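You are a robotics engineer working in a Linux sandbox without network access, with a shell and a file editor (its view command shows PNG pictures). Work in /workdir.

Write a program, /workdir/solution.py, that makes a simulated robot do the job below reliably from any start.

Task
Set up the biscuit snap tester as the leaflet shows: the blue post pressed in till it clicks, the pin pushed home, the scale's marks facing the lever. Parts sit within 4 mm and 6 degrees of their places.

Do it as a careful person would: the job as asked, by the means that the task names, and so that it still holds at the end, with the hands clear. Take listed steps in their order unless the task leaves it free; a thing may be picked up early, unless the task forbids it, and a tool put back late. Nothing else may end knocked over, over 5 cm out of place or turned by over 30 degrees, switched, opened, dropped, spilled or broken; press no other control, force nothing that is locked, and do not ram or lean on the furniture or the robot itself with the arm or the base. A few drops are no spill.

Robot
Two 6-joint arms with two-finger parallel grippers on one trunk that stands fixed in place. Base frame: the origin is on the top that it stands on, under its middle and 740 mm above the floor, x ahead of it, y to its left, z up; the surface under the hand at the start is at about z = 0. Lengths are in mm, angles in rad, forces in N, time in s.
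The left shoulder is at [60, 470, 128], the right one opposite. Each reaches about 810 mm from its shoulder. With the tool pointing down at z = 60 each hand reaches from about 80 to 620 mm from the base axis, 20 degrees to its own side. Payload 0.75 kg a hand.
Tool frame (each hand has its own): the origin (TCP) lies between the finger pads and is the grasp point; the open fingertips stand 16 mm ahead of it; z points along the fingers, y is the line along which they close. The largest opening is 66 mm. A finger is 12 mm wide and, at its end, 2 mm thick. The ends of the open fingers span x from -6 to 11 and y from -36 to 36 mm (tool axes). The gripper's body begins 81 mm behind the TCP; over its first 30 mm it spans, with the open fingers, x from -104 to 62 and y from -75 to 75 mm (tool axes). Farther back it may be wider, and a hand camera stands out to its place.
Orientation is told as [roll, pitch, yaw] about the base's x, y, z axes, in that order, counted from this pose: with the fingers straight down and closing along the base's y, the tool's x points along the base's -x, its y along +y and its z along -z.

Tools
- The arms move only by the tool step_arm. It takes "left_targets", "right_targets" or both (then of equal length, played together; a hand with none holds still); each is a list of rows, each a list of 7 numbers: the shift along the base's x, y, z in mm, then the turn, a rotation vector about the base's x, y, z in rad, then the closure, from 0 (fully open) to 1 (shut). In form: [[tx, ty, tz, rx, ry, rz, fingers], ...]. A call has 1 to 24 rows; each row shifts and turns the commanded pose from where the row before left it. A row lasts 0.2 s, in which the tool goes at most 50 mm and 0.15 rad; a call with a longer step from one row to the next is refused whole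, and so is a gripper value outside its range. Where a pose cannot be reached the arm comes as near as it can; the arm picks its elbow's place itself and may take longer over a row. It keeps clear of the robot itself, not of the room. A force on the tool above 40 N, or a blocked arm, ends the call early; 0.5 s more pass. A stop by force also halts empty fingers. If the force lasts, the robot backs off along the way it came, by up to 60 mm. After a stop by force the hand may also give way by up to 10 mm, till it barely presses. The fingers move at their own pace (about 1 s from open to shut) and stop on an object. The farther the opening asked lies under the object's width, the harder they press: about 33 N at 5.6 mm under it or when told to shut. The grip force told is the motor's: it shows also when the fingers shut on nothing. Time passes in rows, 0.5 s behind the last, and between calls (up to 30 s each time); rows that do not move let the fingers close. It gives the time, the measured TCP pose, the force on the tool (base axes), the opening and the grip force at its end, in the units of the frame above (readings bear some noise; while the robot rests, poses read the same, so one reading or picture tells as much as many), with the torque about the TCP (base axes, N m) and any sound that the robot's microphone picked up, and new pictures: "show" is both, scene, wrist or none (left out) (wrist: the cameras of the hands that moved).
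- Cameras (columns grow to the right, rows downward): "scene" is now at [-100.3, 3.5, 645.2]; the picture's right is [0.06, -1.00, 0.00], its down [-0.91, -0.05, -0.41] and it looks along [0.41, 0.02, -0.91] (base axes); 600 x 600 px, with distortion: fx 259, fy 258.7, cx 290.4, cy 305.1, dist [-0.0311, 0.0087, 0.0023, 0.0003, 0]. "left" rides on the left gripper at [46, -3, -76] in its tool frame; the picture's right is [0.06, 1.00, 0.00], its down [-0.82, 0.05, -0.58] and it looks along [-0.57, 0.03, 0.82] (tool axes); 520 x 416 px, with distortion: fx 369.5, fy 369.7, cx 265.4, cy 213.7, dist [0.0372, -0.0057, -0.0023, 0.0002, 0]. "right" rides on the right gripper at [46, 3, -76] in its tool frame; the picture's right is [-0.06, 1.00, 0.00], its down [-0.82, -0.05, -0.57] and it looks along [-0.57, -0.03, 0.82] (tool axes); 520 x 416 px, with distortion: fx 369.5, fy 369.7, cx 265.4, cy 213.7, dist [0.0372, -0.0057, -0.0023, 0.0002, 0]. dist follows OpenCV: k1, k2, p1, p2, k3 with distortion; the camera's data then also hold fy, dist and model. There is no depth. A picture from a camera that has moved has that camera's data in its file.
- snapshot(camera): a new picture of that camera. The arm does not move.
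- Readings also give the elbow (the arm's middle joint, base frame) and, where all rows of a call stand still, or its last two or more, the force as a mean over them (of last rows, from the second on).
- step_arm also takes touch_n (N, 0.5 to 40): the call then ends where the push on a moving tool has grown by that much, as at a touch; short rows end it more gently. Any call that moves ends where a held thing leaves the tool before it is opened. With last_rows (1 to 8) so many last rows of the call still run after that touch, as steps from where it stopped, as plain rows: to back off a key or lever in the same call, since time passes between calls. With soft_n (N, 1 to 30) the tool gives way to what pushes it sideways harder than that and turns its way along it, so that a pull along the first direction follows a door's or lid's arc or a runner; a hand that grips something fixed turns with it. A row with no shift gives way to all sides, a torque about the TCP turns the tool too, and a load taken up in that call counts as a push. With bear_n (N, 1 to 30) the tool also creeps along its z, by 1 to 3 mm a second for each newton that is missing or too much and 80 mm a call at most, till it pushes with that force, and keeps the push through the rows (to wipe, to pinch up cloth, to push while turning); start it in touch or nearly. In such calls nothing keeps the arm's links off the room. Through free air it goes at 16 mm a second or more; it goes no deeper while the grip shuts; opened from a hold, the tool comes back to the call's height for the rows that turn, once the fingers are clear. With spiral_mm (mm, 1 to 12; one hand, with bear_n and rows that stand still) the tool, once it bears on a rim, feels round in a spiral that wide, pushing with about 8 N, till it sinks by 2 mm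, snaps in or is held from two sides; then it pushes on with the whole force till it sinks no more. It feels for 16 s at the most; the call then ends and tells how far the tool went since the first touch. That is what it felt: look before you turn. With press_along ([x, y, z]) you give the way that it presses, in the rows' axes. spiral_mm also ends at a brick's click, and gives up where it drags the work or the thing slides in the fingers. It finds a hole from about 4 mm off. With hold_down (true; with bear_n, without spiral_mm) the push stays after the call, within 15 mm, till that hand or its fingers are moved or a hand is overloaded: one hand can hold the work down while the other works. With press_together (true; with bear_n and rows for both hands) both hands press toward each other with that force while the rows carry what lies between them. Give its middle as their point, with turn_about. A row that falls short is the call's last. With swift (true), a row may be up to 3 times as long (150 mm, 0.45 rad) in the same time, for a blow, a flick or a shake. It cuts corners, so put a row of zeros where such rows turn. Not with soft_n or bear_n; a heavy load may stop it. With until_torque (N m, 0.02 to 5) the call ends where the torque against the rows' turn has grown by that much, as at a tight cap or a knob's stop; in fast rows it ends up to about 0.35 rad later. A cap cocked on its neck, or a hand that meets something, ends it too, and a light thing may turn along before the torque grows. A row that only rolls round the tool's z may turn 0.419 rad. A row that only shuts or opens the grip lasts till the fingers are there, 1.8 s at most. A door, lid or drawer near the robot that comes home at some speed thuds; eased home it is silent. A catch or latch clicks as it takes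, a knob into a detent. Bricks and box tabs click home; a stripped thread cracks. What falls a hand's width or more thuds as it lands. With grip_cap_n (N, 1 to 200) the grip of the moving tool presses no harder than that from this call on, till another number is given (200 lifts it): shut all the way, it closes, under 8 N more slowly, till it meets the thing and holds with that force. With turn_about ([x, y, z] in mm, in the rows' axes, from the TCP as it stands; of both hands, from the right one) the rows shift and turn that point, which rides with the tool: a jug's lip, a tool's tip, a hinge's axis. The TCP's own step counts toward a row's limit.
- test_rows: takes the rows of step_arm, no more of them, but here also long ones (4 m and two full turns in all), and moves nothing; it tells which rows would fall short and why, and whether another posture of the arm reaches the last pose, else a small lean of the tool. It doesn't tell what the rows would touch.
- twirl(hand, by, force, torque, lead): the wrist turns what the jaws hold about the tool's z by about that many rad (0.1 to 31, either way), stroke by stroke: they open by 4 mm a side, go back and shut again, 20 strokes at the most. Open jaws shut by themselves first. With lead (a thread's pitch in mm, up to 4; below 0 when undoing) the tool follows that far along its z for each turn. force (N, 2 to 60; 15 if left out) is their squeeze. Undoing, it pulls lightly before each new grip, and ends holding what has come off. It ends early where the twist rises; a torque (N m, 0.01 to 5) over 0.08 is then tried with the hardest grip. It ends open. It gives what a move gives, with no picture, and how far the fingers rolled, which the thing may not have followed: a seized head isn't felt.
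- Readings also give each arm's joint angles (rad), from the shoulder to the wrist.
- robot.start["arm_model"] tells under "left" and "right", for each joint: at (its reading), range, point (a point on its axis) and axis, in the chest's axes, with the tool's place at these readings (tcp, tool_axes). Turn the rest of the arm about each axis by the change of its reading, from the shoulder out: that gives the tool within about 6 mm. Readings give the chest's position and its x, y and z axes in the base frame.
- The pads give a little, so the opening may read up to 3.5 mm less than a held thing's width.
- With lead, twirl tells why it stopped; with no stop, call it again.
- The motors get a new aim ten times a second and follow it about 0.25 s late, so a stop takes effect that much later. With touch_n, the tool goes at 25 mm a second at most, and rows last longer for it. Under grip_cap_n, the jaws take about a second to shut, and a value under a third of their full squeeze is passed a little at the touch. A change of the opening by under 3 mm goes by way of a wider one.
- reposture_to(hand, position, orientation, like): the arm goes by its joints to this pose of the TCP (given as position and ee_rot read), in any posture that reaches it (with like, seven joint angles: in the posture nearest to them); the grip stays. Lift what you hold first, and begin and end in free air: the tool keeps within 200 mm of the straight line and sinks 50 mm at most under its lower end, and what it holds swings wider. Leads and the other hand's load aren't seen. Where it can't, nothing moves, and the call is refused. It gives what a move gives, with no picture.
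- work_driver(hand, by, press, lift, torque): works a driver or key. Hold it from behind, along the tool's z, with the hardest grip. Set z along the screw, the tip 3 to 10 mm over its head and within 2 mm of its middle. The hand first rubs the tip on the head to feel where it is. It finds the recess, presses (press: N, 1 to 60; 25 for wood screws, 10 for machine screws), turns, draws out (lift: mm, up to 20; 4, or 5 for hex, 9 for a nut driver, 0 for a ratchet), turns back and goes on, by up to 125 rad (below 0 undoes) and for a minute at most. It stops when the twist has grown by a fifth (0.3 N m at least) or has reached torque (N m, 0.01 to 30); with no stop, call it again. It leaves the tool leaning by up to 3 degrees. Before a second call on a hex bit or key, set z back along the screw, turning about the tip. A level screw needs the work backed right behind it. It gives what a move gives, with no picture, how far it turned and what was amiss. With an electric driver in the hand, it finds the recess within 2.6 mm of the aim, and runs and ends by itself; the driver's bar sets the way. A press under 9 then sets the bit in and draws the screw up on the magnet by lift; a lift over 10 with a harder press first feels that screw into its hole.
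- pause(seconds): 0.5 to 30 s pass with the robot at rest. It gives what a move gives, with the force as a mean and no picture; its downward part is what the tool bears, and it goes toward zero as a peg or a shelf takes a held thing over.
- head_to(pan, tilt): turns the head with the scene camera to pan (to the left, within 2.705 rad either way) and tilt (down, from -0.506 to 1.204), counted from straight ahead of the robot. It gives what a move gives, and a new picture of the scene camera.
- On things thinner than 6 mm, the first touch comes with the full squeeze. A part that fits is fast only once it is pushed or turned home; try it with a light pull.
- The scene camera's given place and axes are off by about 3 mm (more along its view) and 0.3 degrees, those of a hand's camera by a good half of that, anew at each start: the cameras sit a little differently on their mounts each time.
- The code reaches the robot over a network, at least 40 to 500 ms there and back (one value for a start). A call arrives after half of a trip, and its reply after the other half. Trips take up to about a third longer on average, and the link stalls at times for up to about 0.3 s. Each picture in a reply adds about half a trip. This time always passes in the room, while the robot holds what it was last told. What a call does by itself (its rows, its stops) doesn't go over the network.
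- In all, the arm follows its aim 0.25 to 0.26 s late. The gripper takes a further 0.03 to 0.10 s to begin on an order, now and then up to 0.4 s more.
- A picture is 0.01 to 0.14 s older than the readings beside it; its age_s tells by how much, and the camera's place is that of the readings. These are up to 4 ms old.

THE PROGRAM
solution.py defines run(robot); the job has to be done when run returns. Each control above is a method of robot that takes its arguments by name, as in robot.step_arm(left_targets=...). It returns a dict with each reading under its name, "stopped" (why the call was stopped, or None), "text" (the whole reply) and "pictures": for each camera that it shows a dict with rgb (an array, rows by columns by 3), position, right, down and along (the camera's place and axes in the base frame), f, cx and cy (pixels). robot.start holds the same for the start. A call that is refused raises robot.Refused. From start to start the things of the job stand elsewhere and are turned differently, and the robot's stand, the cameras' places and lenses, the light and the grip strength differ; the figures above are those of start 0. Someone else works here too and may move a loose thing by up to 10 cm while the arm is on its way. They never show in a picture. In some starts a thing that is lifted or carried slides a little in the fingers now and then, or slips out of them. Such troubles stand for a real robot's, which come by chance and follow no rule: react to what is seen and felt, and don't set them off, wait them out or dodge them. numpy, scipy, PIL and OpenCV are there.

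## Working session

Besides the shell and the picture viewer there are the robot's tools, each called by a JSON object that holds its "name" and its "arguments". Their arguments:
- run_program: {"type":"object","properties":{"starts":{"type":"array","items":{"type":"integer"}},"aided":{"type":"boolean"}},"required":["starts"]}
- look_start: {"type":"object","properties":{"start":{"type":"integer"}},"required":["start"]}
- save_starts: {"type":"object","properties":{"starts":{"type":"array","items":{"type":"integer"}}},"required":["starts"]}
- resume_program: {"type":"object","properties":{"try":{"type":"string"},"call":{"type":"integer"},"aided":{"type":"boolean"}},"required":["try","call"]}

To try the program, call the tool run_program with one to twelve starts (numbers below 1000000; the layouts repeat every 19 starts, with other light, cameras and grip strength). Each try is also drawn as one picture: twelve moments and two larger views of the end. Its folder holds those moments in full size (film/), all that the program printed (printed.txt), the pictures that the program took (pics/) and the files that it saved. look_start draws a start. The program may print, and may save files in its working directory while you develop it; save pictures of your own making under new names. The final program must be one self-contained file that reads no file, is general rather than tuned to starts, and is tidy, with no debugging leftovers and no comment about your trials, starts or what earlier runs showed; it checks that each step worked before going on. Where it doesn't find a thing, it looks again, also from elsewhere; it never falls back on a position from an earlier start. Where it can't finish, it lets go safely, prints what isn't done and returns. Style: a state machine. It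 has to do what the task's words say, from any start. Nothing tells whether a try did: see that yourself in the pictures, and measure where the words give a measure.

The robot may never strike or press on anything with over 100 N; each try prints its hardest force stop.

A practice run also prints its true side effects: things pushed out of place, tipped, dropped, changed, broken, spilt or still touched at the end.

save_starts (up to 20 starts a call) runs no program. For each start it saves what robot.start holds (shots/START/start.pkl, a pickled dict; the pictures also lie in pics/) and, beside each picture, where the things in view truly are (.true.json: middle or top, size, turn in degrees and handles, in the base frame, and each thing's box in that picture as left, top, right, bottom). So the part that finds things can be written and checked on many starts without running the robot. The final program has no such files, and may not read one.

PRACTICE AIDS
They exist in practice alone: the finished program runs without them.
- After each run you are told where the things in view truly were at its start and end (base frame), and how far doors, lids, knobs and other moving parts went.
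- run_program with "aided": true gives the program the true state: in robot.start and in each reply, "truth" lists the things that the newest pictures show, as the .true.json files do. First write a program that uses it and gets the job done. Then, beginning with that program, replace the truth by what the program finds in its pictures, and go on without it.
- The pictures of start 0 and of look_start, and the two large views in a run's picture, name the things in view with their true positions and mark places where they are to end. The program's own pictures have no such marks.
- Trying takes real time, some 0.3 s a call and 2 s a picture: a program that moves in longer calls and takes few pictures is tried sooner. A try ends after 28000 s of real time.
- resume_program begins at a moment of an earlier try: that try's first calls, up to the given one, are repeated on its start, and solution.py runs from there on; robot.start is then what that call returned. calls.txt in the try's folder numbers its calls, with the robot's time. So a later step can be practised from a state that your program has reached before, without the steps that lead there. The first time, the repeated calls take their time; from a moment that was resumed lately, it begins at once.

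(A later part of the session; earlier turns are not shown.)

```bash
cd /workdir && cat src/75_search.py src/21_models.py src/40_belief.py dev/foot.py
```

```text
class Search:
    """A picture laid flat on the table, in which things are sought by their colour and their outline."""

    CELL = 3.0
    TABLE = np.stack(np.meshgrid(np.arange(-75, 700, CELL), np.arange(-620, 620, CELL), [0], indexing="ij"), -1)[:, :, 0]

    def __init__(self, sight):
        self.sight, self.world, self.picture = sight, sight.world, sight.picture
        self.eye, self.masks = self.world.pose(sight.camera), {}
        self.coarse = self.picture if sight.camera == "scene" else self.picture.halved()
        local = carry(inv(self.eye), self.TABLE)
        self.pixels = self.picture.project(local)
        self.shown = self.picture.within(self.pixels) & (local[..., 2] > 20)
        for screen, place, _ in sight.fixed:
            self.shown &= ~self.shadow(screen, self.eye @ place, 12)
        self.light = light = sample(self.picture.rgb, self.pixels).mean(-1)
        usual = np.median(light[self.shown]) if self.shown.any() else 0
        table = cv2.medianBlur(np.where(self.shown, light, usual).clip(0, 255).astype(np.uint8), 91)
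        self.bright = ramp((light + 10) / (np.minimum(table, 1.6 * usual) + 10), 1.15, 1.5)

    def shadow(self, shape, T, grow=0):
        """The cells of the table that a shape hides."""
        mask, eye = np.zeros(self.TABLE.shape[:2], np.uint8), self.eye[:3, 3]
        for block in shape.solids:
            points = carry(T, [rim[0] for rim in block.rims(8)])
            flat = eye + (points - eye) / np.maximum(1 - points[:, 2:] / eye[2], 0.08)
            cells = (flat - self.TABLE[0, 0])[:, 1::-1] / self.CELL
            cv2.fillConvexPoly(mask, cv2.convexHull(np.round(8 * cells).astype(np.int32)), 1, shift=3)
        return cv2.dilate(mask, cv2.getStructuringElement(cv2.MORPH_ELLIPSE, (2 * int(grow / self.CELL) + 1,) * 2)) > 0

    def hidden(self, name):
        if name not in self.masks:
            self.masks[name] = self.shadow(SHAPES[kind_of(name)], self.world.pose(name), 7)
        return self.masks[name]

    def evidence(self, colour, clear):
        """How much each clear cell looks like a thing of this colour. The dark carrier shows by its round rim."""
        if colour in Picture.HUES:
            return sample(self.picture.colour(colour), self.pixels) * clear
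        if colour != "dark":
            return sample(self.picture.colour("white"), self.pixels) * self.bright * clear
        gx, gy = np.gradient(cv2.GaussianBlur(np.log(self.light + 25), (0, 0), 0.7))
        field = (gx + 1j * gy) ** 2 / (gx ** 2 + gy ** 2 + 0.02 ** 2) * clear
        x, y = np.mgrid[-12:13, -12:13] * self.CELL
        ring = np.exp(2j * np.arctan2(y, x) - ((np.hypot(x, y) - 26) / 6) ** 2)
        votes = cv2.filter2D(field.real, -1, ring.real) + cv2.filter2D(field.imag, -1, ring.imag)
        return cv2.dilate(ramp(votes / np.abs(ring).sum(), 0.03, 0.4), np.ones((7, 7)))

    def blobs(self, evidence, size, most=7):
        """The places on the table with the most evidence for a thing of this radius."""
        blur = min(0.35 * size, 40) / self.CELL
        peaks = cv2.GaussianBlur(evidence.astype(np.float32), (0, 0), blur, borderType=cv2.BORDER_CONSTANT)
        if size < 100:
            peaks *= peaks == cv2.dilate(peaks, np.ones((5, 5)))
        for _ in range(most):
            cell = np.unravel_index(peaks.argmax(), peaks.shape)
            if peaks[cell] < 0.08:
                return
            yield self.TABLE[cell]
            peaks[norm(self.TABLE - self.TABLE[cell]) < min(0.7 * size, 100)] = 0

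    def guesses(self, kind, shape, blob, rest):
        """The likeliest poses (camera frame) at which a thing that rests in this way would hide that place."""
        back, eye, found = inv(self.eye), self.eye[:3, 3], []
        pitch = np.clip(5 * norm(blob - eye) / (shape.radius * self.coarse.focal[0]) / DEG, 4, 18)
        height = carry(rest, shape.middle)[2]
        height += self.world.floor(blob + (eye - blob) * (height + 10) / eye[2]) if kind in KINDS else 0
        for T in headings(kind, rest, pitch):
            if kind == "leaflet" and T[0, 1] < 0.7:
                continue
            T = back @ pose(blob + (eye - blob) * height / eye[2] - carry(T, shape.middle)) @ T
            outline = Outline(self.coarse, shape, T, self.sight.fixed, 200)
            if len(outline.pixels) >= 12:
                shift, score = outline.best_shift(back[:3, :2].T, 0.55 * shape.radius)
                found.append((score, pose(shift) @ T))
        return [T for score, T in sorted(found, key=lambda guess: -guess[0])[:4] if score > 0.3]

    def filled(self, shape, T, evidence, clear):
        """How well the evidence fills a shape's shadow and keeps out of its surroundings."""
        inside, around = self.shadow(shape, T) & clear, self.shadow(shape, T, 6 + 0.15 * shape.radius) & clear
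        return 2 * evidence[inside].sum() / (inside.sum() + evidence[around].sum() + 1e-6)

    def find(self, name):
        """Whether a thing shows anywhere in the picture. If so, it is believed there."""
        world, sight, kind = self.world, self.sight, kind_of(name)
        shape, clear, dull = world.laden(name, world.riders(name)), self.shown.copy(), kind in ("carrier", "lever", "leaflet")
        for other in world.things([name]):
            if other not in World.FLOORS or kind not in KINDS or shape.colour in ("white", "metal", SHAPES[other].colour):
                clear &= ~self.hidden(other)
        evidence = self.evidence(shape.colour, clear)
        if kind == "scale":
            evidence = np.maximum(evidence, self.evidence("red", clear))
        axes = np.kron(np.eye(2), self.eye[:3, :3].T)
        cov, best = axes @ spread((6, 6, 1.5), (0.5, 0.5, 8)) @ axes.T, (0.0, None, None)
        for blob in self.blobs(evidence, shape.radius):
            for fallen, rest in enumerate(RESTS[kind]):
                for T in self.guesses(kind, shape, blob, rest):
                    found = Match(self.picture, shape, T, T, cov, sight.screens([name], shape, T))
                    merit = found.merit - bool(fallen) * min(0.02 + 12 / (found.length + 1), 0.12)
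                    merit -= 0.3 * ramp(found.share, 0.65, 0.25)
                    if not dull:
                        merit -= 0.6 * max(0.9 - self.filled(shape, self.eye @ found.T, evidence, clear), 0)
                    if merit > best[0]:
                        best = merit, found, T
                    if merit < max(best[0], 0.6) - 0.25:
                        break
            if best[0] > (0.7 if shape.radius > 100 else 0.8):
                break
        self.merit, found, T = best
        if self.merit < (0.68 if kind == "carrier" else 0.56):
            return False
        world.stand(name, self.eye @ T, 10, 15)
        sight.trust(name, found)
        world.loosen(name, spread((2, 2, 0), (0, 0, 80 / shape.radius)))
        self.masks.pop(name, None)
        return True

def pocket(x, y, length, width):
    return Block((x - length / 2, x + length / 2), (y - width / 2, y + width / 2), (8, 20), hollow=True)


def prong(xs, ys, foot, top, chamfer):
    inset = [(a + chamfer + 0.05, b - chamfer - 0.05) for a, b in (xs, ys)]
    return Block(xs, ys, (foot, top - chamfer)), Wedge((top - chamfer, xs, ys), (top, *inset))


def fork(length, width, floor, top):
    xs = (-length / 2, length / 2)
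    return (Block(length, width, (0, floor)), *prong(xs, (-width / 2, -6.8), floor, top, 1.9),
            *prong(xs, (6.8, width / 2), floor, top, 1.9))


def disc(width, height):
    return Shape("brass", Block(width, width, (0, height), axis=2), Block(9.7, 9.7, (0, height), axis=2, hollow=True))


@cache
def fingers(width):
    near, splay = width / 2, 5 * (1 - width / 66)
    return Shape("dark", *(Wedge((-60, (-14.5, 26.8), sorted((s * (near + splay), s * (near + 22.2)))),
                                 (16.3, (-1.6, 8.4), sorted((s * near, s * (near + 2))))) for s in (1, -1)))


SHAPES = {
    "base": Shape("white", Block(310, 120, (0, 20)), pocket(-115, 0, 27, 33), pocket(0, 0, 71, 39),
                  pocket(0, 31, 45, 13), pocket(0, -31, 45, 13), pocket(68, 0, 17, 29), pocket(118, 44, 45, 17)),
    "cup": Shape("white", Block(70, 38, (0, 28), fillet=1.2, corner=4),
                 Block(64, 32, (3, 28), hollow=True, fillet=1.2, corner=1.5)),
    "support": Shape("red", Block(44, 12, (0, 40)), *prong((-22, -15.7), (-6, 6), 40, 45, 1.4),
                     *prong((15.7, 22), (-6, 6), 40, 45, 1.4)),
    "guide": Shape("green", *fork(16, 28, 48.7, 85)),
    "pivot": Shape("blue", *fork(26, 32, 62.5, 87), Block(8.9, 32, (67.55, 76.45), axis=1, hollow=True)),
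    "scale": Shape("white", Block(44, 16, (0, 21), fillet=0.3), Block(44, 6, (21, 100), fillet=0.8)),
    "biscuit": Shape("wood", Block(29, 82, (0, 11), fillet=1.8, corner=2)),
    "rest": Shape("wood", Block(60, 100, (0, 3)), Block(16, 56, (3, 13))),
    "lever": Shape("metal", Block((-117.7, 119.5), 12, 18), Block((-139.5, -117.7), 26, 18, colour="dark"),
                   Block((119.5, 139.5), 20, 18), Wedge((-21, (8.5, 14.5), (-6, 6)), (-9, (3, 20), (-6, 6)), "dark"),
                   Block((125, 134), 9, 18, axis=2, hollow=True), Block((-108, -99), 12, 9, axis=1, hollow=True)),
    "pin": Shape("brass", Block(18, (-16, 0), 18, axis=1, fillet=1.2),
                 Block(7.8, (0, 38), 7.8, axis=1, fillet=2.7, colour="metal")),
    "holder": Shape("wood", Block(200, 120, (0, 18)), Block((41.5, 50.5), (-34.5, -25.5), (3, 18), axis=2, hollow=True),
                    Block((-81, -67), (21, 49), (18, 34)), Block((67, 81), (21, 49), (18, 34)),
                    Block((-75, -55), (-38, -8), (18, 30))),
    "carrier": Shape("dark", Block(52, 52, (12, 16), axis=2), Block(8, 8, (16, 60), axis=2, fillet=2.7, colour="metal"),
                     Block(8, 8, (0, 12), axis=2, colour="metal")),
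    "large": disc(50, 12), "medium": disc(37, 11.8), "small": disc(28, 10.6),
    "leaflet": Shape("white", Wedge((0, (-210, 210), (-100, 97)), (265, (-210, 210), (34, 39)))),
    "mast": Shape("metal", Block(112, 112, (0, 60), axis=2), Block(80, 80, (60, 115), axis=2),
                  Wedge((115, (-30, 22), (-22, 22)), (560, (-150, -100), (-18, 18)))),
    "stand": Shape("dark", Block((-200, 40), 204, (0, 20)), Block(210, 210, (0, 20), axis=2),
                   Block(150, 150, (20, 80), axis=2), Block(110, 110, (80, 160), axis=2)),
}
CRADLES = {"holder": {"lever": (3.5, 35, 43), "pin": (-65, -42, 34)}, "rest": {"biscuit": (0, 0, 13.3)}}
RED_BAND = np.array(list(product(range(-15, 16, 6), [-3], (30, 35, 40))))  # on the scale's marked side


# ---------------------------------------------------------------- what is known

class Belief:
    """The poses of a tree of named frames, with one joint covariance. The frame None is the robot's base frame."""

    def __init__(self):
        self.parent, self.local, self.drive, self.rows = {}, {}, {}, {}
        self.cov = np.zeros((0, 0))

    def put(self, name, parent, T, cov):
        """Sets a frame anew, forgetting what was known of it."""
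        if name not in self.rows:
            self.rows[name] = slice(len(self.cov), len(self.cov) + 6)
            self.cov = np.pad(self.cov, (0, 6))
        rows = self.rows[name]
        self.cov[rows], self.cov[:, rows] = 0, 0
        self.cov[rows, rows] = cov
        self.parent[name], self.local[name], self.drive[name] = parent, T, np.eye(4)

    def pose(self, name, frame=None):
        if frame is not None:
            return inv(self.pose(frame)) @ self.pose(name)
        return np.eye(4) if name is None else self.pose(self.parent[name]) @ self.local[name] @ self.drive[name]

    def slopes(self, name, frame):
        """How the pose of one frame in another changes with the errors of all frames."""
        H = np.zeros((6, len(self.cov)))
        point, back = self.pose(name)[:3, 3], self.pose(frame)[:3, :3].T
        for node, sign in ((name, 1), (frame, -1)):
            while node is not None:
                above = self.pose(self.parent[node])
                R, arm = back @ above[:3, :3], back @ ((above @ self.local[node])[:3, 3] - point)
                H[:, self.rows[node]] += sign * np.block([[R, skew(arm) @ R], [0 * R, R]])
                node = self.parent[node]
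        return H

    def doubt(self, name, frame):
        H = self.slopes(name, frame)
        return H @ self.cov @ H.T

    def loosen(self, name, cov):
        self.cov[self.rows[name], self.rows[name]] += cov

    def fade(self, name, keep, cov):
        """Lets a passing error die away toward zero, with cov as its usual size."""
        rows = self.rows[name]
        self.local[name] = nudge(np.eye(4), keep * offset(self.local[name], np.eye(4)))
        self.cov[rows] *= keep
        self.cov[:, rows] *= keep
        self.loosen(name, (1 - keep ** 2) * cov)

    def attach(self, name, parent):
        """Lets a frame ride on another from now on."""
        change = np.eye(len(self.cov))
        change[self.rows[name]] = self.slopes(name, parent)
        self.cov = change @ self.cov @ change.T
        self.local[name], self.parent[name] = self.pose(name, parent), parent

    def fuse(self, name, frame, seen, information, pull=0):
        """Takes in a measurement of one frame's pose in another."""
        start, step = dict(self.local), np.zeros(len(self.cov))
        for _ in range(3):
            H = self.slopes(name, frame)
            gain = self.cov @ H.T @ np.linalg.inv(np.eye(6) + information @ H @ self.cov @ H.T)
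            step = gain @ (pull + information @ (offset(seen, self.pose(name, frame)) + H @ step))
            self.local = {node: nudge(start[node], step[rows]) for node, rows in self.rows.items()}
        self.cov = self.cov - gain @ information @ H @ self.cov
        self.cov = (self.cov + self.cov.T) / 2



# ======== dev footer
import pickle, time, traceback, sys
np.set_printoptions(precision=1,suppress=True,linewidth=200)
TN={'tester base':'base','guide post':'guide','biscuit support':'support','crumb cup':'cup','scale plate':'scale','finger biscuit':'biscuit','lever arm':'lever','pivot pin':'pin','weight carrier':'carrier','large weight':'large','medium weight':'medium','small weight':'small','pivot post':'pivot','leaflet':'leaflet','lever holder':'holder','biscuit rest':'rest'}
def tpose(t):
    n=TN[t['name']]; R=rot(Z*t['yaw']*DEG)
    off={'lever':[0,0,-6],'pin':[0,11,0]}.get(n,[0,0,t['size'][2]/2])
    p=np.array(t['centre'])-R@off
    if n not in('lever','pin') and t['tilt']==0: p[2]=t['foot_top_z'][0]
    return n,pose(p,R)
class DEV: log=None; n=0; clock=0; pics=[]; sees=[]; moves=[]; job=None; truth=None; states=[]; replies=[]
def L(*a): print('%4d %5.0f'%(DEV.n,DEV.clock),*a,file=DEV.log); DEV.log.flush()
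def dd(e): return np.r_[e[:3],e[3:]/DEG]
class Spy:
    def __init__(s,r): s.r=r; s.start=r.start; s.Refused=r.Refused; s.keep(r.start)
    def keep(s,r):
        r2=dict(r); r2['pictures']={}
        for c,p in (r.get('pictures') or {}).items():
            p['no']=len(DEV.pics); q=dict(p); q['rgb']=cv2.imencode('.jpg',np.asarray(p['rgb'])[...,2::-1],[cv2.IMWRITE_JPEG_QUALITY,97,cv2.IMWRITE_JPEG_SAMPLING_FACTOR,cv2.IMWRITE_JPEG_SAMPLING_FACTOR_444])[1]; q['call']=DEV.n; q['cam']=c; q['truth']=r.get('truth'); DEV.pics.append(q)
            DEV.truth=r.get('truth')
    def __getattr__(s,k):
        def f(**kw):
            r=getattr(s.r,k)(**kw); DEV.n+=1; DEV.clock=r.get('clock',DEV.clock); s.keep(r)
            extra={a:b for a,b in r.items() if a not in s.start and 'mean force' not in a and 'allow a turn' not in a and 'stops so far' not in a and 'hardest' not in a and a!='truth'}
            odd=[l for l in r['text'].split('\n') if l.split(':')[0] not in r]
            if extra or odd or r.get('stopped'): L('  !!',k,r.get('stopped'),extra,odd)
            return r
        return f
def wrap(cls,name):
    def deco(g):
        f=getattr(cls,name); setattr(cls,name,lambda s,*a,**k: g(f,s,*a,**k))
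    return deco
@wrap(Sight,'__init__')
def _(f,s,world,camera,data,*a,**k): f(s,world,camera,data,*a,**k); s.no=data['no']
@wrap(Sight,'find')
def _(f,s,name,riders,slack=0):
    prior=s.world.pose(name,s.camera); t=time.process_time(); keep=[]; g=globals()['match']
    def spy(*a,**k): keep.append(a); return g(*a,**k)
    globals()['match']=spy
    try: m=f(s,name,riders,slack)
    finally: globals()['match']=g
    R=np.kron(np.eye(2),prior[:3,:3].T); kinds={id(v):k for k,v in SHAPES.items()}
    DEV.sees.append(dict(no=s.no,name=name,riders=[(kind_of(r),s.world.pose(r,name)[:3,3]) for r in riders],prior=prior,cov=keep[0][3],T=m.T,score=m.score,parent=s.world.parent[name],screens=[(kinds.get(id(a),round(2*a.solids[0].low[1])),b,c) for a,b,c in keep[0][4]]))
    L('   see#%d p%d'%(len(DEV.sees)-1,s.no),name+'+'*len(riders),'wide' if np.ndim(slack) else '','sc %.2f sur %.0f len %.0f'%(m.score,m.surprise,m.length),dd(R@offset(m.T,prior)),'%.1fs'%(time.process_time()-t)); return m
@wrap(Search,'find')
def _(f,s,name):
    t=time.process_time(); r=f(s,name); T=s.world.pose(name)
    L('   search p%d'%s.sight.no,name,r,'%.2f'%s.merit,T[:3,3] if r else '','up %.2f'%T[2,2],'%.1fs'%(time.process_time()-t)); return r
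@wrap(Sight,'sees_band')
def _(f,s): r=f(s); L('   band',r); return r
@wrap(Arm,'trim')
def _(f,s,tip,goal,tol,*a,**k):
    n=DEV.n; R=np.kron(np.eye(2),goal[:3,:3].T); e0=dd(R@offset(s.pose@tip,goal)); r=f(s,tip,goal,tol,*a,**k)
    L('  trim %d calls %.1f'%(DEV.n-n,r),e0,'->',dd(R@offset(s.pose@tip,goal))); return r
@wrap(Arm,'follow')
def _(f,s,path,pace=1.0,free=True,**k):
    q0,o0,e0=s.q,s.order,s.edges.copy(); f(s,path,pace,free,**k)
    DEV.moves.append(dict(n=DEV.n,side=s.side,q0=q0,o0=o0,edges=e0,path=np.array(path),q=s.q,o=s.order,free=free,load=s.load,force=s.reply.get(s.side+'_mean force')))
    j=DEV.job
    if not free: L('  push',(path[-1]-q0)*1e3,'miss',(s.q-path[-1])*1e3,'F',s.reply.get(s.side+'_mean force'),'at',dd(Fitting(s,j.step).error()) if s.load and j.move.spot is None else s.pose[:3,3])
@wrap(Arm,'shut')
def _(f,s,*a): f(s,*a); L('  shut',s.width,s.reply[s.side+'_gripper_force'])
@wrap(Arm,'open')
def _(f,s,w,*a): f(s,w,*a); L('  open %.1f'%w,s.width)
def hook(st):
    @wrap(Job,st.name.lower())
    def _(f,s):
        L(st.name,s.step.part if s.step else '',s.arm.side if s.arm else '')
        r=s.robot; s.robot=None
        for a in s.arms: a.robot=None; a.reply={k:v for k,v in a.reply.items() if k!='pictures'}
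        if st.name in('CHOOSE','FIT','FINISH','GRASP','RECOVER','CHECK'): DEV.states.append((DEV.n,st.name,dump(s)))
        s.robot=r
        for a in s.arms: a.robot=r
        out=f(s)
        if st.name in('CHOOSE','APPROACH') and s.move and out.name in('APPROACH','GRASP'):
            T=s.world.pose(s.part)@s.move.hold.T; L('  plan',s.part,s.move.arm.side,'w',s.move.hold.width,'lean %.0f cost %.1f'%(np.arctan2(-T[2,0],-T[2,2])/DEG,s.move.cost),T[:3,3],'spot',None if s.move.spot is None else s.move.spot[:3,3])
        if st.name=='CALIBRATE': L('  cal',np.array([offset(s.world.local[n],l)[3:]@a for n,l,a in zip(s.arm.nodes,s.arm.chain.links,Chain.AXES)])/DEG,offset(s.world.local[s.arm.nodes[0]],s.arm.chain.links[0])[:3])
        if st.name=='CHECK' and s.move.spot is None: L('  seat',dd(offset(s.world.pose(s.part,s.step.host),pose(s.step.seat))))
        return out
def dump(j):
    w=dict(j.world.__dict__); w['cov']=w['cov'].astype(np.float64)[np.triu_indices(len(w['cov']))]
    d={k:v for k,v in j.__dict__.items() if k not in('robot','world','arms','planner','step','move','arm')}
    return pickle.dumps(dict(world=w,job=d,arms=[{k:v for k,v in a.__dict__.items() if k not in('robot','world','chain')} for a in j.arms],step=STEPS.index(j.step) if j.step else None,arm=j.arms.index(j.arm) if j.arm else None,move=j.move and (j.move.hold.T,j.move.hold.width,j.move.spot,j.move.cost)))
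def restore(j,b):
    d=pickle.loads(b); n=6*len(d['world']['rows']); c=np.zeros((n,n)); c[np.triu_indices(n)]=d['world']['cov']; d['world']['cov']=c+np.triu(c,1).T
    j.world.__dict__.update(d['world']); j.__dict__.update(d['job'])
    for a,x in zip(j.arms,d['arms']): a.__dict__.update(x)
    j.step=None if d['step'] is None else STEPS[d['step']]; j.arm=None if d['arm'] is None else j.arms[d['arm']]
    j.move=d['move'] and Move(j.arm,Hold(d['move'][0],d['move'][1],0),*d['move'][2:])
def truth_survey(s):
    for a in s.arms: a.park()
    r=s.robot.head_to(pan=0,tilt=1.0); rng=np.random.default_rng(DEV.n); sup=[n for n in('support 1','support 2') if n not in s.done]
    for t in r['truth']:
        if t['name'] not in TN: continue
        n,W=tpose(t)
        if n=='support':
            if t['foot_top_z'][0]>3 or not sup: continue
            n=sup.pop(0)
        if n in s.done or (n=='base' and s.world.known('base')): continue
        s.world.stand(n,nudge(W,rng.standard_normal(6)*[2,2,0,0,0,(.5 if n in('base','lever','holder','leaflet') else 4)*DEG]),3,1 if n in('base','lever','holder') else 5)
    s.surveyed=s.scale_read=True; s.places=[]
    return State.CHOOSE
if OPT.get('truth'): Job.survey=truth_survey
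for _st in State:
    if _st is not State.END: hook(_st)
def run(robot):
    DEV.log=open('log.txt','w'); t0=time.time()
    try:
        j=DEV.job=Job(Spy(robot))
        if 'state' in OPT:
            import base64,zlib
            restore(j,zlib.decompress(base64.b64decode(OPT['state']))); DEV.n=OPT['n']; j.run(State[OPT['name']])
        else: j.run()
    except Exception: traceback.print_exc(file=sys.stdout); L(traceback.format_exc())
    finally:
        pickle.dump(dict(pics=DEV.pics,sees=DEV.sees,moves=DEV.moves),open('dev.pkl','wb')); pickle.dump(DEV.states,open('states.pkl','wb'))
        print('calls',DEV.n,'pics',len(DEV.pics),'sim',DEV.clock,'cpu %.0f real %.0f'%(time.process_time(),time.time()-t0))
```

{"name": "run_program", "arguments": {"starts": [0,1,4,6,7,9,10,13,14,15,17,18], "aided": true}}

```text
start 0: the program ran to its end; ended at 705 s after 282 calls; force stops 0; side effects: none; picture: runs/015_start0/film.png
truly, at the start (base frame, mm): tester base middle [142.0, 114.0, 10.0], turned -90.0 degrees; guide post middle [254.0, 361.0, 43.0], turned -101.0 degrees; biscuit support middle [394.0, 80.0, 23.0], turned 74.0 degrees; biscuit support middle [20.0, 326.0, 23.0], turned -27.0 degrees; crumb cup middle [319.0, 475.0, 14.0], turned -33.0 degrees; scale plate middle [357.0, 176.0, 50.0], turned -26.0 degrees; finger biscuit middle [448.0, 392.0, 19.0], turned -118.0 degrees; lever arm middle [362.0, -353.0, 37.0], turned -91.0 degrees; pivot pin middle [297.0, -284.0, 34.0], turned -91.0 degrees; weight carrier middle [585.0, -231.0, 30.0], turned -54.0 degrees; large weight middle [294.0, 31.0, 6.0], turned 49.0 degrees; medium weight middle [250.0, -148.0, 6.0], turned 94.0 degrees; small weight middle [314.0,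 -88.0, 5.0], turned 36.0 degrees; pivot post middle [409.0, 307.0, 44.0], turned -92.0 degrees; biscuit rest middle [448.0, 392.0, 7.0], turned -118.0 degrees; leaflet middle [603.0, 78.0, 133.0], turned -93.0 degrees
truly, at the end (base frame, mm): tester base middle [142.0, 114.0, 10.0], turned -90.0 degrees; guide post middle [142.0, 47.0, 51.0], turned 90.0 degrees; biscuit support middle [172.0, 114.0, 31.0], turned 89.0 degrees; biscuit support middle [111.0, 115.0, 31.0], turned 90.0 degrees; crumb cup middle [142.0, 115.0, 22.0], turned 90.0 degrees; scale plate middle [357.0, 176.0, 50.0], turned -26.0 degrees; finger biscuit middle [143.0, 113.0, 54.0], turned 90.0 degrees; lever arm middle [143.0, 127.0, 74.0], turned -90.0 degrees; pivot pin middle [297.0, -284.0, 34.0], turned -91.0 degrees; weight carrier middle [585.0, -231.0, 30.0], turned -54.0 degrees; large weight middle [294.0, 31.0, 6.0], turned 49.0 degrees; medium weight middle [250.0, -148.0, 6.0], turned 94.0 degrees; small weight middle [314.0, -88.0, 5.0], turned 36.0 degrees; pivot post middle [143.0, 229.0, 52.0], turned 89.0 degrees; lever holder middle [328.0, -349.0, 20.0], turned -91.0 degrees; biscuit rest middle [448.0, 392.0, 7.0], turned -118.0 degrees
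Not done: pin, scale, carrier, large, medium, small
calls 282 pics 80 sim 704.8 cpu 215 real 1332

start 1: the program ran to its end; ended at 842 s after 334 calls; force stops 0; side effects: none; picture: runs/015_start1/film.png
truly, at the start (base frame, mm): tester base middle [294.0, 111.0, 10.0], turned -144.0 degrees; guide post middle [373.0, 427.0, 43.0], turned -85.0 degrees; biscuit support middle [212.0, 560.0, 23.0], turned -114.0 degrees; biscuit support middle [609.0, 464.0, 23.0], turned -92.0 degrees; crumb cup middle [216.0, 351.0, 14.0], turned 144.0 degrees; scale plate middle [461.0, 482.0, 50.0], turned -108.0 degrees; finger biscuit middle [366.0, 543.0, 19.0], turned -85.0 degrees; lever arm middle [441.0, -241.0, 37.0], turned -83.0 degrees; pivot pin middle [368.0, -181.0, 34.0], turned -83.0 degrees; weight carrier middle [341.0, -416.0, 30.0], turned -168.0 degrees; large weight middle [221.0, -99.0, 6.0], turned -57.0 degrees; medium weight middle [114.0, -120.0, 6.0], turned -8.0 degrees; small weight middle [126.0, -317.0, 5.0], turned -62.0 degrees; pivot post middle [404.0, 287.0, 44.0], turned 0.0 degrees; lever holder middle [406.0, -242.0, 20.0], turned -83.0 degrees; leaflet middle [604.0, 112.0, 133.0], turned -90.0 degrees
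truly, at the end (base frame, mm): tester base middle [294.0, 111.0, 10.0], turned -144.0 degrees; guide post middle [238.0, 72.0, 51.0], turned 36.0 degrees; biscuit support middle [275.0, 136.0, 31.0], turned 36.0 degrees; biscuit support middle [312.0, 86.0, 31.0], turned -144.0 degrees; crumb cup middle [294.0, 110.0, 22.0], turned 36.0 degrees; scale plate middle [461.0, 482.0, 50.0], turned -108.0 degrees; finger biscuit middle [293.0, 112.0, 54.0], turned -144.0 degrees; lever arm middle [302.0, 119.0, 74.0], turned -144.0 degrees; pivot pin middle [367.0, -181.0, 34.0], turned -83.0 degrees; weight carrier middle [341.0, -416.0, 30.0], turned -168.0 degrees; large weight middle [221.0, -99.0, 6.0], turned -57.0 degrees; medium weight middle [114.0, -120.0, 6.0], turned -8.0 degrees; small weight middle [126.0, -317.0, 5.0], turned -62.0 degrees; pivot post middle [386.0, 179.0, 52.0], turned 36.0 degrees; biscuit rest middle [366.0, 543.0, 7.0], turned -85.0 degrees; lever holder middle [406.0, -242.0, 20.0], turned -83.0 degrees
Not done: pin, scale, carrier, large, medium, small, lever (not quite in place)
calls 334 pics 82 sim 842.1 cpu 186 real 1389

start 4: the program ran to its end; ended at 1109 s after 467 calls; force stops 0; side effects: none; picture: runs/015_start4/film.png
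truly, at the start (base frame, mm): tester base middle [323.0, 7.0, 10.0], turned -103.0 degrees; guide post middle [329.0, 262.0, 43.0], turned -127.0 degrees; biscuit support middle [415.0, 285.0, 23.0], turned 172.0 degrees; biscuit support middle [77.0, 269.0, 23.0], turned -139.0 degrees; crumb cup middle [197.0, 318.0, 14.0], turned -134.0 degrees; scale plate middle [341.0, 321.0, 50.0], turned -139.0 degrees; finger biscuit middle [327.0, 451.0, 19.0], turned -77.0 degrees; lever arm middle [465.0, -352.0, 37.0], turned -115.0 degrees; pivot pin middle [434.0, -262.0, 34.0], turned -115.0 degrees; weight carrier middle [139.0, -253.0, 30.0], turned -10.0 degrees; large weight middle [166.0, -98.0, 6.0], turned -151.0 degrees; medium weight middle [215.0, -218.0, 6.0], turned -132.0 degrees; small weight middle [80.0, -93.0, 5.0], turned 60.0 degrees; pivot post middle [478.0, 326.0, 44.0], turned 81.0 degrees; leaflet middle [550.0, 21.0, 133.0], turned -95.0 degrees; biscuit rest middle [327.0, 451.0, 7.0], turned -77.0 degrees
truly, at the end (base frame, mm): tester base middle [323.0, 7.0, 10.0], turned -103.0 degrees; guide post middle [307.0, -59.0, 51.0], turned 77.0 degrees; biscuit support middle [293.0, 14.0, 31.0], turned 77.0 degrees; crumb cup middle [323.0, 7.0, 22.0], turned 77.0 degrees; scale plate middle [339.0, -118.0, 58.0], turned -103.0 degrees; finger biscuit middle [323.0, 6.0, 53.0], turned -103.0 degrees; lever arm middle [325.0, 19.0, 74.0], turned -103.0 degrees; pivot pin middle [343.0, 120.0, 81.0], turned -102.0 degrees; weight carrier middle [296.0, -108.0, 105.0], turned -52.0 degrees; large weight middle [296.0, -107.0, 97.0], turned 154.0 degrees; medium weight middle [295.0, -108.0, 109.0], turned -153.0 degrees; small weight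 middle [295.0, -108.0, 120.0], turned -49.0 degrees; pivot post middle [349.0, 119.0, 52.0], turned 77.0 degrees; biscuit rest middle [327.0, 451.0, 7.0], turned -77.0 degrees; lever holder middle [435.0, -334.0, 20.0], turned -115.0 degrees
Not done: small
calls 467 pics 107 sim 1109.0 cpu 249 real 1773

start 6: the program ran to its end; ended at 1280 s after 565 calls; force stops 0; side effects: none; picture: runs/015_start6/film.png
truly, at the start (base frame, mm): tester base middle [362.0, 66.0, 10.0], turned -79.0 degrees; guide post middle [275.0, 409.0, 43.0], turned -62.0 degrees; biscuit support middle [148.0, 228.0, 23.0], turned 7.0 degrees; biscuit support middle [223.0, 194.0, 23.0], turned -145.0 degrees; crumb cup middle [92.0, 298.0, 14.0], turned -139.0 degrees; scale plate middle [357.0, 334.0, 50.0], turned -14.0 degrees; finger biscuit middle [476.0, 376.0, 19.0], turned -70.0 degrees; lever arm middle [416.0, -254.0, 37.0], turned -87.0 degrees; pivot pin middle [347.0, -189.0, 34.0], turned -87.0 degrees; weight carrier middle [305.0, -332.0, 28.0], turned 141.0 degrees; large weight middle [165.0, 84.0, 6.0], turned -50.0 degrees; medium weight middle [174.0, -219.0, 6.0], turned 34.0 degrees; small weight middle [150.0, -361.0, 5.0], turned 12.0 degrees; pivot post middle [435.0, 292.0, 44.0], turned -34.0 degrees; lever holder middle [381.0, -253.0, 20.0], turned -87.0 degrees; leaflet middle [605.0, 60.0, 133.0], turned -92.0 degrees
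truly, at the end (base frame, mm): tester base middle [362.0, 66.0, 10.0], turned -79.0 degrees; guide post middle [374.0, -1.0, 51.0], turned 101.0 degrees; biscuit support middle [331.0, 60.0, 30.0], turned -79.0 degrees; crumb cup middle [362.0, 66.0, 22.0], turned 102.0 degrees; scale plate middle [428.0, -41.0, 58.0], turned -78.0 degrees; finger biscuit middle [361.0, 67.0, 53.0], turned -79.0 degrees; lever arm middle [358.0, 77.0, 74.0], turned -79.0 degrees; pivot pin middle [334.0, 178.0, 81.0], turned -79.0 degrees; weight carrier middle [382.0, -51.0, 105.0], turned 62.0 degrees; large weight middle [381.0, -51.0, 97.0], turned -55.0 degrees; medium weight middle [381.0, -52.0, 109.0], turned 160.0 degrees; small weight middle [382.0, -52.0, 120.0], turned 160.0 degrees; pivot post middle [339.0, 179.0, 52.0], turned -79.0 degrees; biscuit rest middle [476.0, 376.0, 7.0], turned -70.0 degrees; lever holder middle [381.0, -253.0, 20.0], turned -87.0 degrees
Not done: small
calls 565 pics 115 sim 1279.7 cpu 286 real 1936

start 7: the program ran to its end; ended at 441 s after 167 calls; force stops 0; side effects: none; picture: runs/015_start7/film.png
truly, at the start (base frame, mm): tester base middle [287.0, 62.0, 10.0], turned 87.0 degrees; guide post middle [139.0, 182.0, 8.0], turned -124.0 degrees; biscuit support middle [392.0, 282.0, 23.0], turned -85.0 degrees; biscuit support middle [82.0, 247.0, 23.0], turned 161.0 degrees; crumb cup middle [331.0, 421.0, 14.0], turned -15.0 degrees; scale plate middle [429.0, 350.0, 50.0], turned -130.0 degrees; finger biscuit middle [266.0, 339.0, 19.0], turned -91.0 degrees; lever arm middle [309.0, -415.0, 37.0], turned -96.0 degrees; pivot pin middle [252.0, -340.0, 34.0], turned -96.0 degrees; weight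 carrier middle [76.0, -177.0, 30.0], turned -19.0 degrees; large weight middle [106.0, -329.0, 6.0], turned -160.0 degrees; medium weight middle [332.0, -207.0, 6.0], turned 144.0 degrees; small weight middle [403.0, -144.0, 5.0], turned 35.0 degrees; pivot post middle [210.0, 213.0, 13.0], turned 51.0 degrees; biscuit rest middle [266.0, 339.0, 7.0], turned -91.0 degrees; leaflet middle [552.0, -83.0, 133.0], turned -86.0 degrees
truly, at the end (base frame, mm): tester base middle [287.0, 62.0, 10.0], turned 87.0 degrees; guide post middle [139.0, 182.0, 8.0], turned -124.0 degrees; biscuit support middle [255.0, 64.0, 31.0], turned -93.0 degrees; biscuit support middle [317.0, 60.0, 31.0], turned 87.0 degrees; crumb cup middle [286.0, 62.0, 22.0], turned 87.0 degrees; scale plate middle [429.0, 350.0, 50.0], turned -130.0 degrees; finger biscuit middle [266.0, 339.0, 19.0], turned -91.0 degrees; lever arm middle [309.0, -415.0, 37.0], turned -96.0 degrees; pivot pin middle [252.0, -340.0, 34.0], turned -96.0 degrees; weight carrier middle [76.0, -177.0, 30.0], turned -19.0 degrees; large weight middle [106.0, -329.0, 6.0], turned -160.0 degrees; medium weight middle [332.0, -207.0, 6.0], turned 144.0 degrees; small weight middle [403.0, -144.0, 5.0], turned 35.0 degrees; pivot post middle [210.0, 213.0, 13.0], turned 51.0 degrees; lever holder middle [275.0, -408.0, 20.0], turned -96.0 degrees; biscuit rest middle [266.0, 339.0, 7.0], turned -91.0 degrees
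Not done: guide, pivot, biscuit, lever, pin, scale, carrier, large, medium, small, the blue post's click
calls 161 pics 28 sim 441.1 cpu 128 real 820

start 9: the program ran to its end; ended at 655 s after 239 calls; force stops 0; side effects: none; picture: runs/015_start9/film.png
truly, at the start (base frame, mm): tester base middle [403.0, 21.0, 10.0], turned -92.0 degrees; guide post middle [344.0, 378.0, 43.0], turned -75.0 degrees; biscuit support middle [194.0, 18.0, 23.0], turned 64.0 degrees; biscuit support middle [519.0, 430.0, 23.0], turned 78.0 degrees; crumb cup middle [437.0, 347.0, 14.0], turned 166.0 degrees; scale plate middle [373.0, 265.0, 50.0], turned 2.0 degrees; finger biscuit middle [220.0, 384.0, 19.0], turned -73.0 degrees; lever arm middle [424.0, -304.0, 37.0], turned -87.0 degrees; pivot pin middle [356.0, -238.0, 34.0], turned -87.0 degrees; weight carrier middle [174.0, -178.0, 30.0], turned -9.0 degrees; large weight middle [239.0, -52.0, 6.0], turned -78.0 degrees; medium weight middle [180.0, 81.0, 6.0], turned -83.0 degrees; small weight middle [145.0, -29.0, 5.0], turned -75.0 degrees; pivot post middle [288.0, 216.0, 44.0], turned 70.0 degrees; biscuit rest middle [220.0, 384.0, 7.0], turned -73.0 degrees; leaflet middle [611.0, 77.0, 133.0], turned -90.0 degrees
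truly, at the end (base frame, mm): tester base middle [403.0, 21.0, 10.0], turned -92.0 degrees; guide post middle [401.0, -47.0, 51.0], turned -92.0 degrees; biscuit support middle [372.0, 22.0, 31.0], turned 88.0 degrees; biscuit support middle [434.0, 20.0, 31.0], turned 88.0 degrees; crumb cup middle [403.0, 21.0, 22.0], turned 88.0 degrees; scale plate middle [373.0, 265.0, 50.0], turned 2.0 degrees; finger biscuit middle [402.0, 21.0, 54.0], turned 88.0 degrees; lever arm middle [425.0, -304.0, 37.0], turned -87.0 degrees; pivot pin middle [355.0, -238.0, 34.0], turned -87.0 degrees; weight carrier middle [174.0, -178.0, 30.0], turned -9.0 degrees; large weight middle [239.0, -52.0, 6.0], turned -78.0 degrees; medium weight middle [180.0, 81.0, 6.0], turned -83.0 degrees; small weight middle [145.0, -29.0, 5.0], turned -75.0 degrees; pivot post middle [407.0, 136.0, 52.0], turned 88.0 degrees; biscuit rest middle [220.0, 384.0, 7.0], turned -73.0 degrees; lever holder middle [389.0, -302.0, 20.0], turned -87.0 degrees
Not done: lever, pin, scale, carrier, large, medium, small
calls 239 pics 55 sim 655.0 cpu 195 real 1226

start 10: the program ran to its end; ended at 1278 s after 527 calls; force stops 0; side effects: none; picture: runs/015_start10/film.png
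truly, at the start (base frame, mm): tester base middle [104.0, 242.0, 10.0], turned -161.0 degrees; guide post middle [369.0, 408.0, 43.0], turned -103.0 degrees; biscuit support middle [526.0, 414.0, 23.0], turned -58.0 degrees; biscuit support middle [383.0, 201.0, 23.0], turned 51.0 degrees; crumb cup middle [438.0, 581.0, 14.0], turned -4.0 degrees; scale plate middle [539.0, 510.0, 50.0], turned 164.0 degrees; finger biscuit middle [315.0, 482.0, 19.0], turned -78.0 degrees; lever arm middle [390.0, -189.0, 37.0], turned -95.0 degrees; pivot pin middle [330.0, -115.0, 34.0], turned -95.0 degrees; weight carrier middle [488.0, -195.0, 30.0], turned -130.0 degrees; large weight middle [212.0, 40.0, 6.0], turned -167.0 degrees; medium weight middle [195.0, -335.0, 6.0], turned -88.0 degrees; small weight middle [98.0, -97.0, 5.0], turned -159.0 degrees; pivot post middle [402.0, 108.0, 44.0], turned -131.0 degrees; biscuit rest middle [315.0, 482.0, 7.0], turned -78.0 degrees; lever holder middle [355.0, -183.0, 20.0], turned -95.0 degrees
truly, at the end (base frame, mm): tester base middle [104.0, 242.0, 10.0], turned -161.0 degrees; guide post middle [39.0, 220.0, 51.0], turned -161.0 degrees; biscuit support middle [114.0, 213.0, 31.0], turned -161.0 degrees; biscuit support middle [94.0, 271.0, 31.0], turned 19.0 degrees; crumb cup middle [104.0, 242.0, 22.0], turned 19.0 degrees; scale plate middle [6.0, 162.0, 58.0], turned -161.0 degrees; finger biscuit middle [103.0, 243.0, 53.0], turned -161.0 degrees; lever arm middle [114.0, 246.0, 74.0], turned -161.0 degrees; pivot pin middle [211.0, 284.0, 81.0], turned -161.0 degrees; weight carrier middle [-9.0, 205.0, 105.0], turned 16.0 degrees; large weight middle [-9.0, 205.0, 97.0], turned -50.0 degrees; medium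 weight middle [-9.0, 204.0, 109.0], turned 118.0 degrees; small weight middle [98.0, -97.0, 5.0], turned -159.0 degrees; pivot post middle [213.0, 279.0, 52.0], turned 19.0 degrees; biscuit rest middle [315.0, 482.0, 7.0], turned -78.0 degrees; lever holder middle [355.0, -183.0, 20.0], turned -95.0 degrees
Not done: medium, small
calls 527 pics 114 sim 1278.4 cpu 318 real 1971

start 13: the program ran to its end; ended at 159 s after 101 calls; force stops 0; side effects: none; picture: runs/015_start13/film.png
truly, at the start (base frame, mm): tester base middle [314.0, -30.0, 10.0], turned -88.0 degrees; guide post middle [290.0, 183.0, 43.0], turned -67.0 degrees; biscuit support middle [439.0, 248.0, 23.0], turned -13.0 degrees; biscuit support middle [383.0, 228.0, 23.0], turned -55.0 degrees; crumb cup middle [21.0, 293.0, 14.0], turned 6.0 degrees; scale plate middle [439.0, -16.0, 50.0], turned -156.0 degrees; finger biscuit middle [395.0, 347.0, 19.0], turned -96.0 degrees; lever arm middle [288.0, -358.0, 37.0], turned -73.0 degrees; pivot pin middle [206.0, -311.0, 34.0], turned -73.0 degrees; weight carrier middle [199.0, -460.0, 28.0], turned 113.0 degrees; large weight middle [152.0, -89.0, 6.0], turned -47.0 degrees; medium weight middle [547.0, -224.0, 6.0], turned 125.0 degrees; small weight middle [167.0, -162.0, 5.0], turned 92.0 degrees; pivot post middle [220.0, 246.0, 44.0], turned 111.0 degrees; leaflet middle [605.0, 76.0, 133.0], turned -93.0 degrees; biscuit rest middle [395.0, 347.0, 7.0], turned -96.0 degrees
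truly, at the end (base frame, mm): tester base middle [314.0, -30.0, 10.0], turned -88.0 degrees; guide post middle [290.0, 183.0, 43.0], turned -67.0 degrees; biscuit support middle [439.0, 248.0, 23.0], turned -13.0 degrees; biscuit support middle [383.0, 228.0, 23.0], turned -55.0 degrees; crumb cup middle [-50.0, 345.0, 14.0], turned 5.0 degrees; scale plate middle [439.0, -16.0, 50.0], turned -156.0 degrees; finger biscuit middle [395.0, 347.0, 19.0], turned -96.0 degrees; lever arm middle [288.0, -358.0, 37.0], turned -73.0 degrees; pivot pin middle [206.0, -311.0, 34.0], turned -73.0 degrees; weight carrier middle [199.0, -460.0, 28.0], turned 113.0 degrees; large weight middle [152.0, -89.0, 6.0], turned -47.0 degrees; medium weight middle [547.0, -224.0, 6.0], turned 125.0 degrees; small weight middle [167.0, -162.0, 5.0], turned 92.0 degrees; pivot post middle [220.0, 246.0, 44.0], turned 111.0 degrees; lever holder middle [254.0, -365.0, 20.0], turned -73.0 degrees; biscuit rest middle [395.0, 347.0, 7.0], turned -96.0 degrees
Not done: cup, support 1, support 2, guide, pivot, biscuit, lever, pin, scale, carrier, large, medium, small, the blue post's click
calls 101 pics 11 sim 158.8 cpu 112 real 459

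start 14: the program ran to its end; ended at 1385 s after 422 calls; force stops 0; side effects: none; picture: runs/015_start14/film.png
truly, at the start (base frame, mm): tester base middle [363.0, 45.0, 10.0], turned 110.0 degrees; guide post middle [203.0, 175.0, 43.0], turned -71.0 degrees; biscuit support middle [287.0, 298.0, 23.0], turned 132.0 degrees; biscuit support middle [385.0, 253.0, 23.0], turned -65.0 degrees; crumb cup middle [220.0, 369.0, 14.0], turned -83.0 degrees; scale plate middle [74.0, 307.0, 50.0], turned -169.0 degrees; finger biscuit middle [448.0, 384.0, 19.0], turned -96.0 degrees; lever arm middle [382.0, -339.0, 37.0], turned -88.0 degrees; pivot pin middle [314.0, -272.0, 34.0], turned -88.0 degrees; weight carrier middle [230.0, -249.0, 30.0], turned -22.0 degrees; large weight middle [194.0, -21.0, 6.0], turned -53.0 degrees; medium weight middle [467.0, -290.0, 6.0], turned 68.0 degrees; small weight middle [106.0, 41.0, 5.0], turned 146.0 degrees; pivot post middle [457.0, 250.0, 44.0], turned 28.0 degrees; leaflet middle [594.0, 23.0, 133.0], turned -88.0 degrees; lever holder middle [347.0, -336.0, 20.0], turned -88.0 degrees
truly, at the end (base frame, mm): tester base middle [363.0, 45.0, 10.0], turned 110.0 degrees; guide post middle [346.0, 160.0, 28.0], turned -101.0 degrees; biscuit support middle [335.0, 34.0, 31.0], turned -70.0 degrees; crumb cup middle [364.0, 44.0, 22.0], turned 110.0 degrees; scale plate middle [281.0, 140.0, 58.0], turned 110.0 degrees; finger biscuit middle [363.0, 46.0, 53.0], turned -69.0 degrees; lever arm middle [363.0, 86.0, 65.0], turned 113.0 degrees; weight carrier middle [281.0, 170.0, 37.0], turned 157.0 degrees; large weight middle [194.0, -21.0, 6.0], turned -53.0 degrees; medium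 weight middle [467.0, -290.0, 6.0], turned 68.0 degrees; small weight middle [106.0, 41.0, 5.0], turned 146.0 degrees; pivot post middle [384.0, -16.0, 54.0], turned -69.0 degrees; lever holder middle [346.0, -336.0, 20.0], turned -88.0 degrees; biscuit rest middle [448.0, 383.0, 7.0], turned -96.0 degrees
Not done: carrier, large, medium, small, the blue post's click
calls 422 pics 92 sim 1385.1 cpu 778 real 2413

start 15: the program ran to its end; ended at 1060 s after 481 calls; force stops 0; side effects: none; picture: runs/015_start15/film.png
truly, at the start (base frame, mm): tester base middle [285.0, -48.0, 10.0], turned -91.0 degrees; guide post middle [323.0, 221.0, 43.0], turned -125.0 degrees; biscuit support middle [224.0, 172.0, 23.0], turned -124.0 degrees; biscuit support middle [208.0, 388.0, 23.0], turned 76.0 degrees; crumb cup middle [431.0, 212.0, 14.0], turned 58.0 degrees; scale plate middle [485.0, 363.0, 50.0], turned -148.0 degrees; finger biscuit middle [307.0, 357.0, 19.0], turned -100.0 degrees; lever arm middle [446.0, -383.0, 37.0], turned -99.0 degrees; pivot pin middle [392.0, -304.0, 34.0], turned -99.0 degrees; weight carrier middle [200.0, -466.0, 30.0], turned -44.0 degrees; large weight middle [129.0, -91.0, 6.0], turned 82.0 degrees; medium weight middle [404.0, -24.0, 6.0], turned -86.0 degrees; small weight middle [169.0, -194.0, 5.0], turned -143.0 degrees; pivot post middle [199.0, 453.0, 44.0], turned 9.0 degrees; lever holder middle [412.0, -374.0, 20.0], turned -99.0 degrees; leaflet middle [597.0, -15.0, 133.0], turned -91.0 degrees
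truly, at the end (base frame, mm): tester base middle [285.0, -48.0, 10.0], turned -91.0 degrees; guide post middle [284.0, -115.0, 51.0], turned -91.0 degrees; biscuit support middle [254.0, -47.0, 31.0], turned -91.0 degrees; biscuit support middle [316.0, -48.0, 30.0], turned -91.0 degrees; crumb cup middle [285.0, -47.0, 22.0], turned -91.0 degrees; scale plate middle [327.0, -167.0, 58.0], turned -91.0 degrees; finger biscuit middle [285.0, -46.0, 53.0], turned -91.0 degrees; lever arm middle [285.0, -36.0, 74.0], turned -91.0 degrees; pivot pin middle [282.0, 67.0, 81.0], turned -90.0 degrees; weight carrier middle [282.0, -165.0, 105.0], turned 163.0 degrees; large weight middle [282.0, -165.0, 97.0], turned 121.0 degrees; medium weight middle [282.0, -166.0, 109.0], turned -80.0 degrees; small weight middle [282.0, -166.0, 120.0], turned -101.0 degrees; pivot post middle [287.0, 67.0, 52.0], turned -91.0 degrees; biscuit rest middle [307.0, 357.0, 7.0], turned -100.0 degrees; lever holder middle [412.0, -374.0, 20.0], turned -100.0 degrees
The tester is set up.
calls 481 pics 93 sim 1060.0 cpu 265 real 1754

start 17: the program ran to its end; ended at 1019 s after 454 calls; force stops 0; side effects: none; picture: runs/015_start17/film.png
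truly, at the start (base frame, mm): tester base middle [220.0, 136.0, 10.0], turned -98.0 degrees; guide post middle [373.0, 383.0, 43.0], turned -61.0 degrees; biscuit support middle [206.0, 485.0, 23.0], turned 146.0 degrees; biscuit support middle [374.0, 160.0, 23.0], turned -141.0 degrees; crumb cup middle [577.0, 453.0, 14.0], turned 63.0 degrees; scale plate middle [41.0, 318.0, 50.0], turned -62.0 degrees; finger biscuit middle [404.0, 462.0, 19.0], turned -65.0 degrees; lever arm middle [356.0, -179.0, 37.0], turned -89.0 degrees; pivot pin middle [288.0, -112.0, 34.0], turned -89.0 degrees; weight carrier middle [203.0, -389.0, 30.0], turned 28.0 degrees; large weight middle [398.0, 20.0, 6.0], turned -70.0 degrees; medium weight middle [163.0, -303.0, 6.0], turned -5.0 degrees; small weight middle [204.0, -127.0, 5.0], turned -48.0 degrees; pivot post middle [251.0, 385.0, 44.0], turned 167.0 degrees; lever holder middle [320.0, -176.0, 20.0], turned -89.0 degrees; leaflet middle [592.0, 158.0, 133.0], turned -89.0 degrees
truly, at the end (base frame, mm): tester base middle [220.0, 136.0, 10.0], turned -98.0 degrees; guide post middle [211.0, 69.0, 51.0], turned -98.0 degrees; biscuit support middle [251.0, 131.0, 31.0], turned 82.0 degrees; biscuit support middle [189.0, 140.0, 31.0], turned -98.0 degrees; crumb cup middle [220.0, 136.0, 22.0], turned 82.0 degrees; scale plate middle [248.0, 13.0, 58.0], turned -98.0 degrees; finger biscuit middle [220.0, 135.0, 53.0], turned -97.0 degrees; lever arm middle [222.0, 147.0, 74.0], turned -98.0 degrees; pivot pin middle [230.0, 250.0, 81.0], turned -97.0 degrees; weight carrier middle [204.0, 18.0, 105.0], turned -131.0 degrees; large weight middle [204.0, 18.0, 97.0], turned -73.0 degrees; medium weight middle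 [204.0, 17.0, 109.0], turned 100.0 degrees; small weight middle [204.0, 17.0, 120.0], turned 105.0 degrees; pivot post middle [236.0, 250.0, 52.0], turned -98.0 degrees; biscuit rest middle [404.0, 462.0, 7.0], turned -65.0 degrees; lever holder middle [320.0, -176.0, 20.0], turned -89.0 degrees
The tester is set up.
calls 454 pics 89 sim 1018.5 cpu 234 real 1712

start 18: the program ran to its end; ended at 1036 s after 481 calls; force stops 0; side effects: none; picture: runs/015_start18/film.png
truly, at the start (base frame, mm): tester base middle [277.0, 16.0, 10.0], turned -85.0 degrees; guide post middle [389.0, 331.0, 43.0], turned -114.0 degrees; biscuit support middle [482.0, 272.0, 23.0], turned 43.0 degrees; biscuit support middle [120.0, 71.0, 23.0], turned -74.0 degrees; crumb cup middle [161.0, 235.0, 14.0], turned 124.0 degrees; scale plate middle [434.0, 59.0, 50.0], turned -73.0 degrees; finger biscuit middle [365.0, 405.0, 19.0], turned -92.0 degrees; lever arm middle [418.0, -357.0, 37.0], turned -87.0 degrees; pivot pin middle [348.0, -293.0, 34.0], turned -87.0 degrees; weight carrier middle [308.0, -204.0, 30.0], turned 106.0 degrees; large weight middle [405.0, -124.0, 6.0], turned 61.0 degrees; medium weight middle [213.0, -232.0, 6.0], turned -70.0 degrees; small weight middle [423.0, -5.0, 5.0], turned -12.0 degrees; pivot post middle [480.0, 370.0, 44.0], turned -161.0 degrees; leaflet middle [589.0, -91.0, 133.0], turned -96.0 degrees; biscuit rest middle [365.0, 405.0, 7.0], turned -92.0 degrees
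truly, at the end (base frame, mm): tester base middle [277.0, 16.0, 10.0], turned -85.0 degrees; guide post middle [282.0, -52.0, 51.0], turned 94.0 degrees; biscuit support middle [246.0, 14.0, 31.0], turned 95.0 degrees; crumb cup middle [277.0, 16.0, 22.0], turned 95.0 degrees; scale plate middle [331.0, -98.0, 58.0], turned -85.0 degrees; finger biscuit middle [278.0, 16.0, 53.0], turned -85.0 degrees; lever arm middle [276.0, 27.0, 74.0], turned -86.0 degrees; pivot pin middle [263.0, 131.0, 81.0], turned -85.0 degrees; weight carrier middle [285.0, -102.0, 105.0], turned 109.0 degrees; large weight middle [284.0, -102.0, 97.0], turned 71.0 degrees; medium weight middle [285.0, -102.0, 109.0], turned 65.0 degrees; small weight middle [284.0, -102.0, 120.0], turned 35.0 degrees; pivot post middle [268.0, 131.0, 52.0], turned 95.0 degrees; biscuit rest middle [365.0, 405.0, 7.0], turned -92.0 degrees; lever holder middle [383.0, -356.0, 20.0], turned -87.0 degrees
The tester is set up.
calls 481 pics 90 sim 1036.2 cpu 248 real 1736
```

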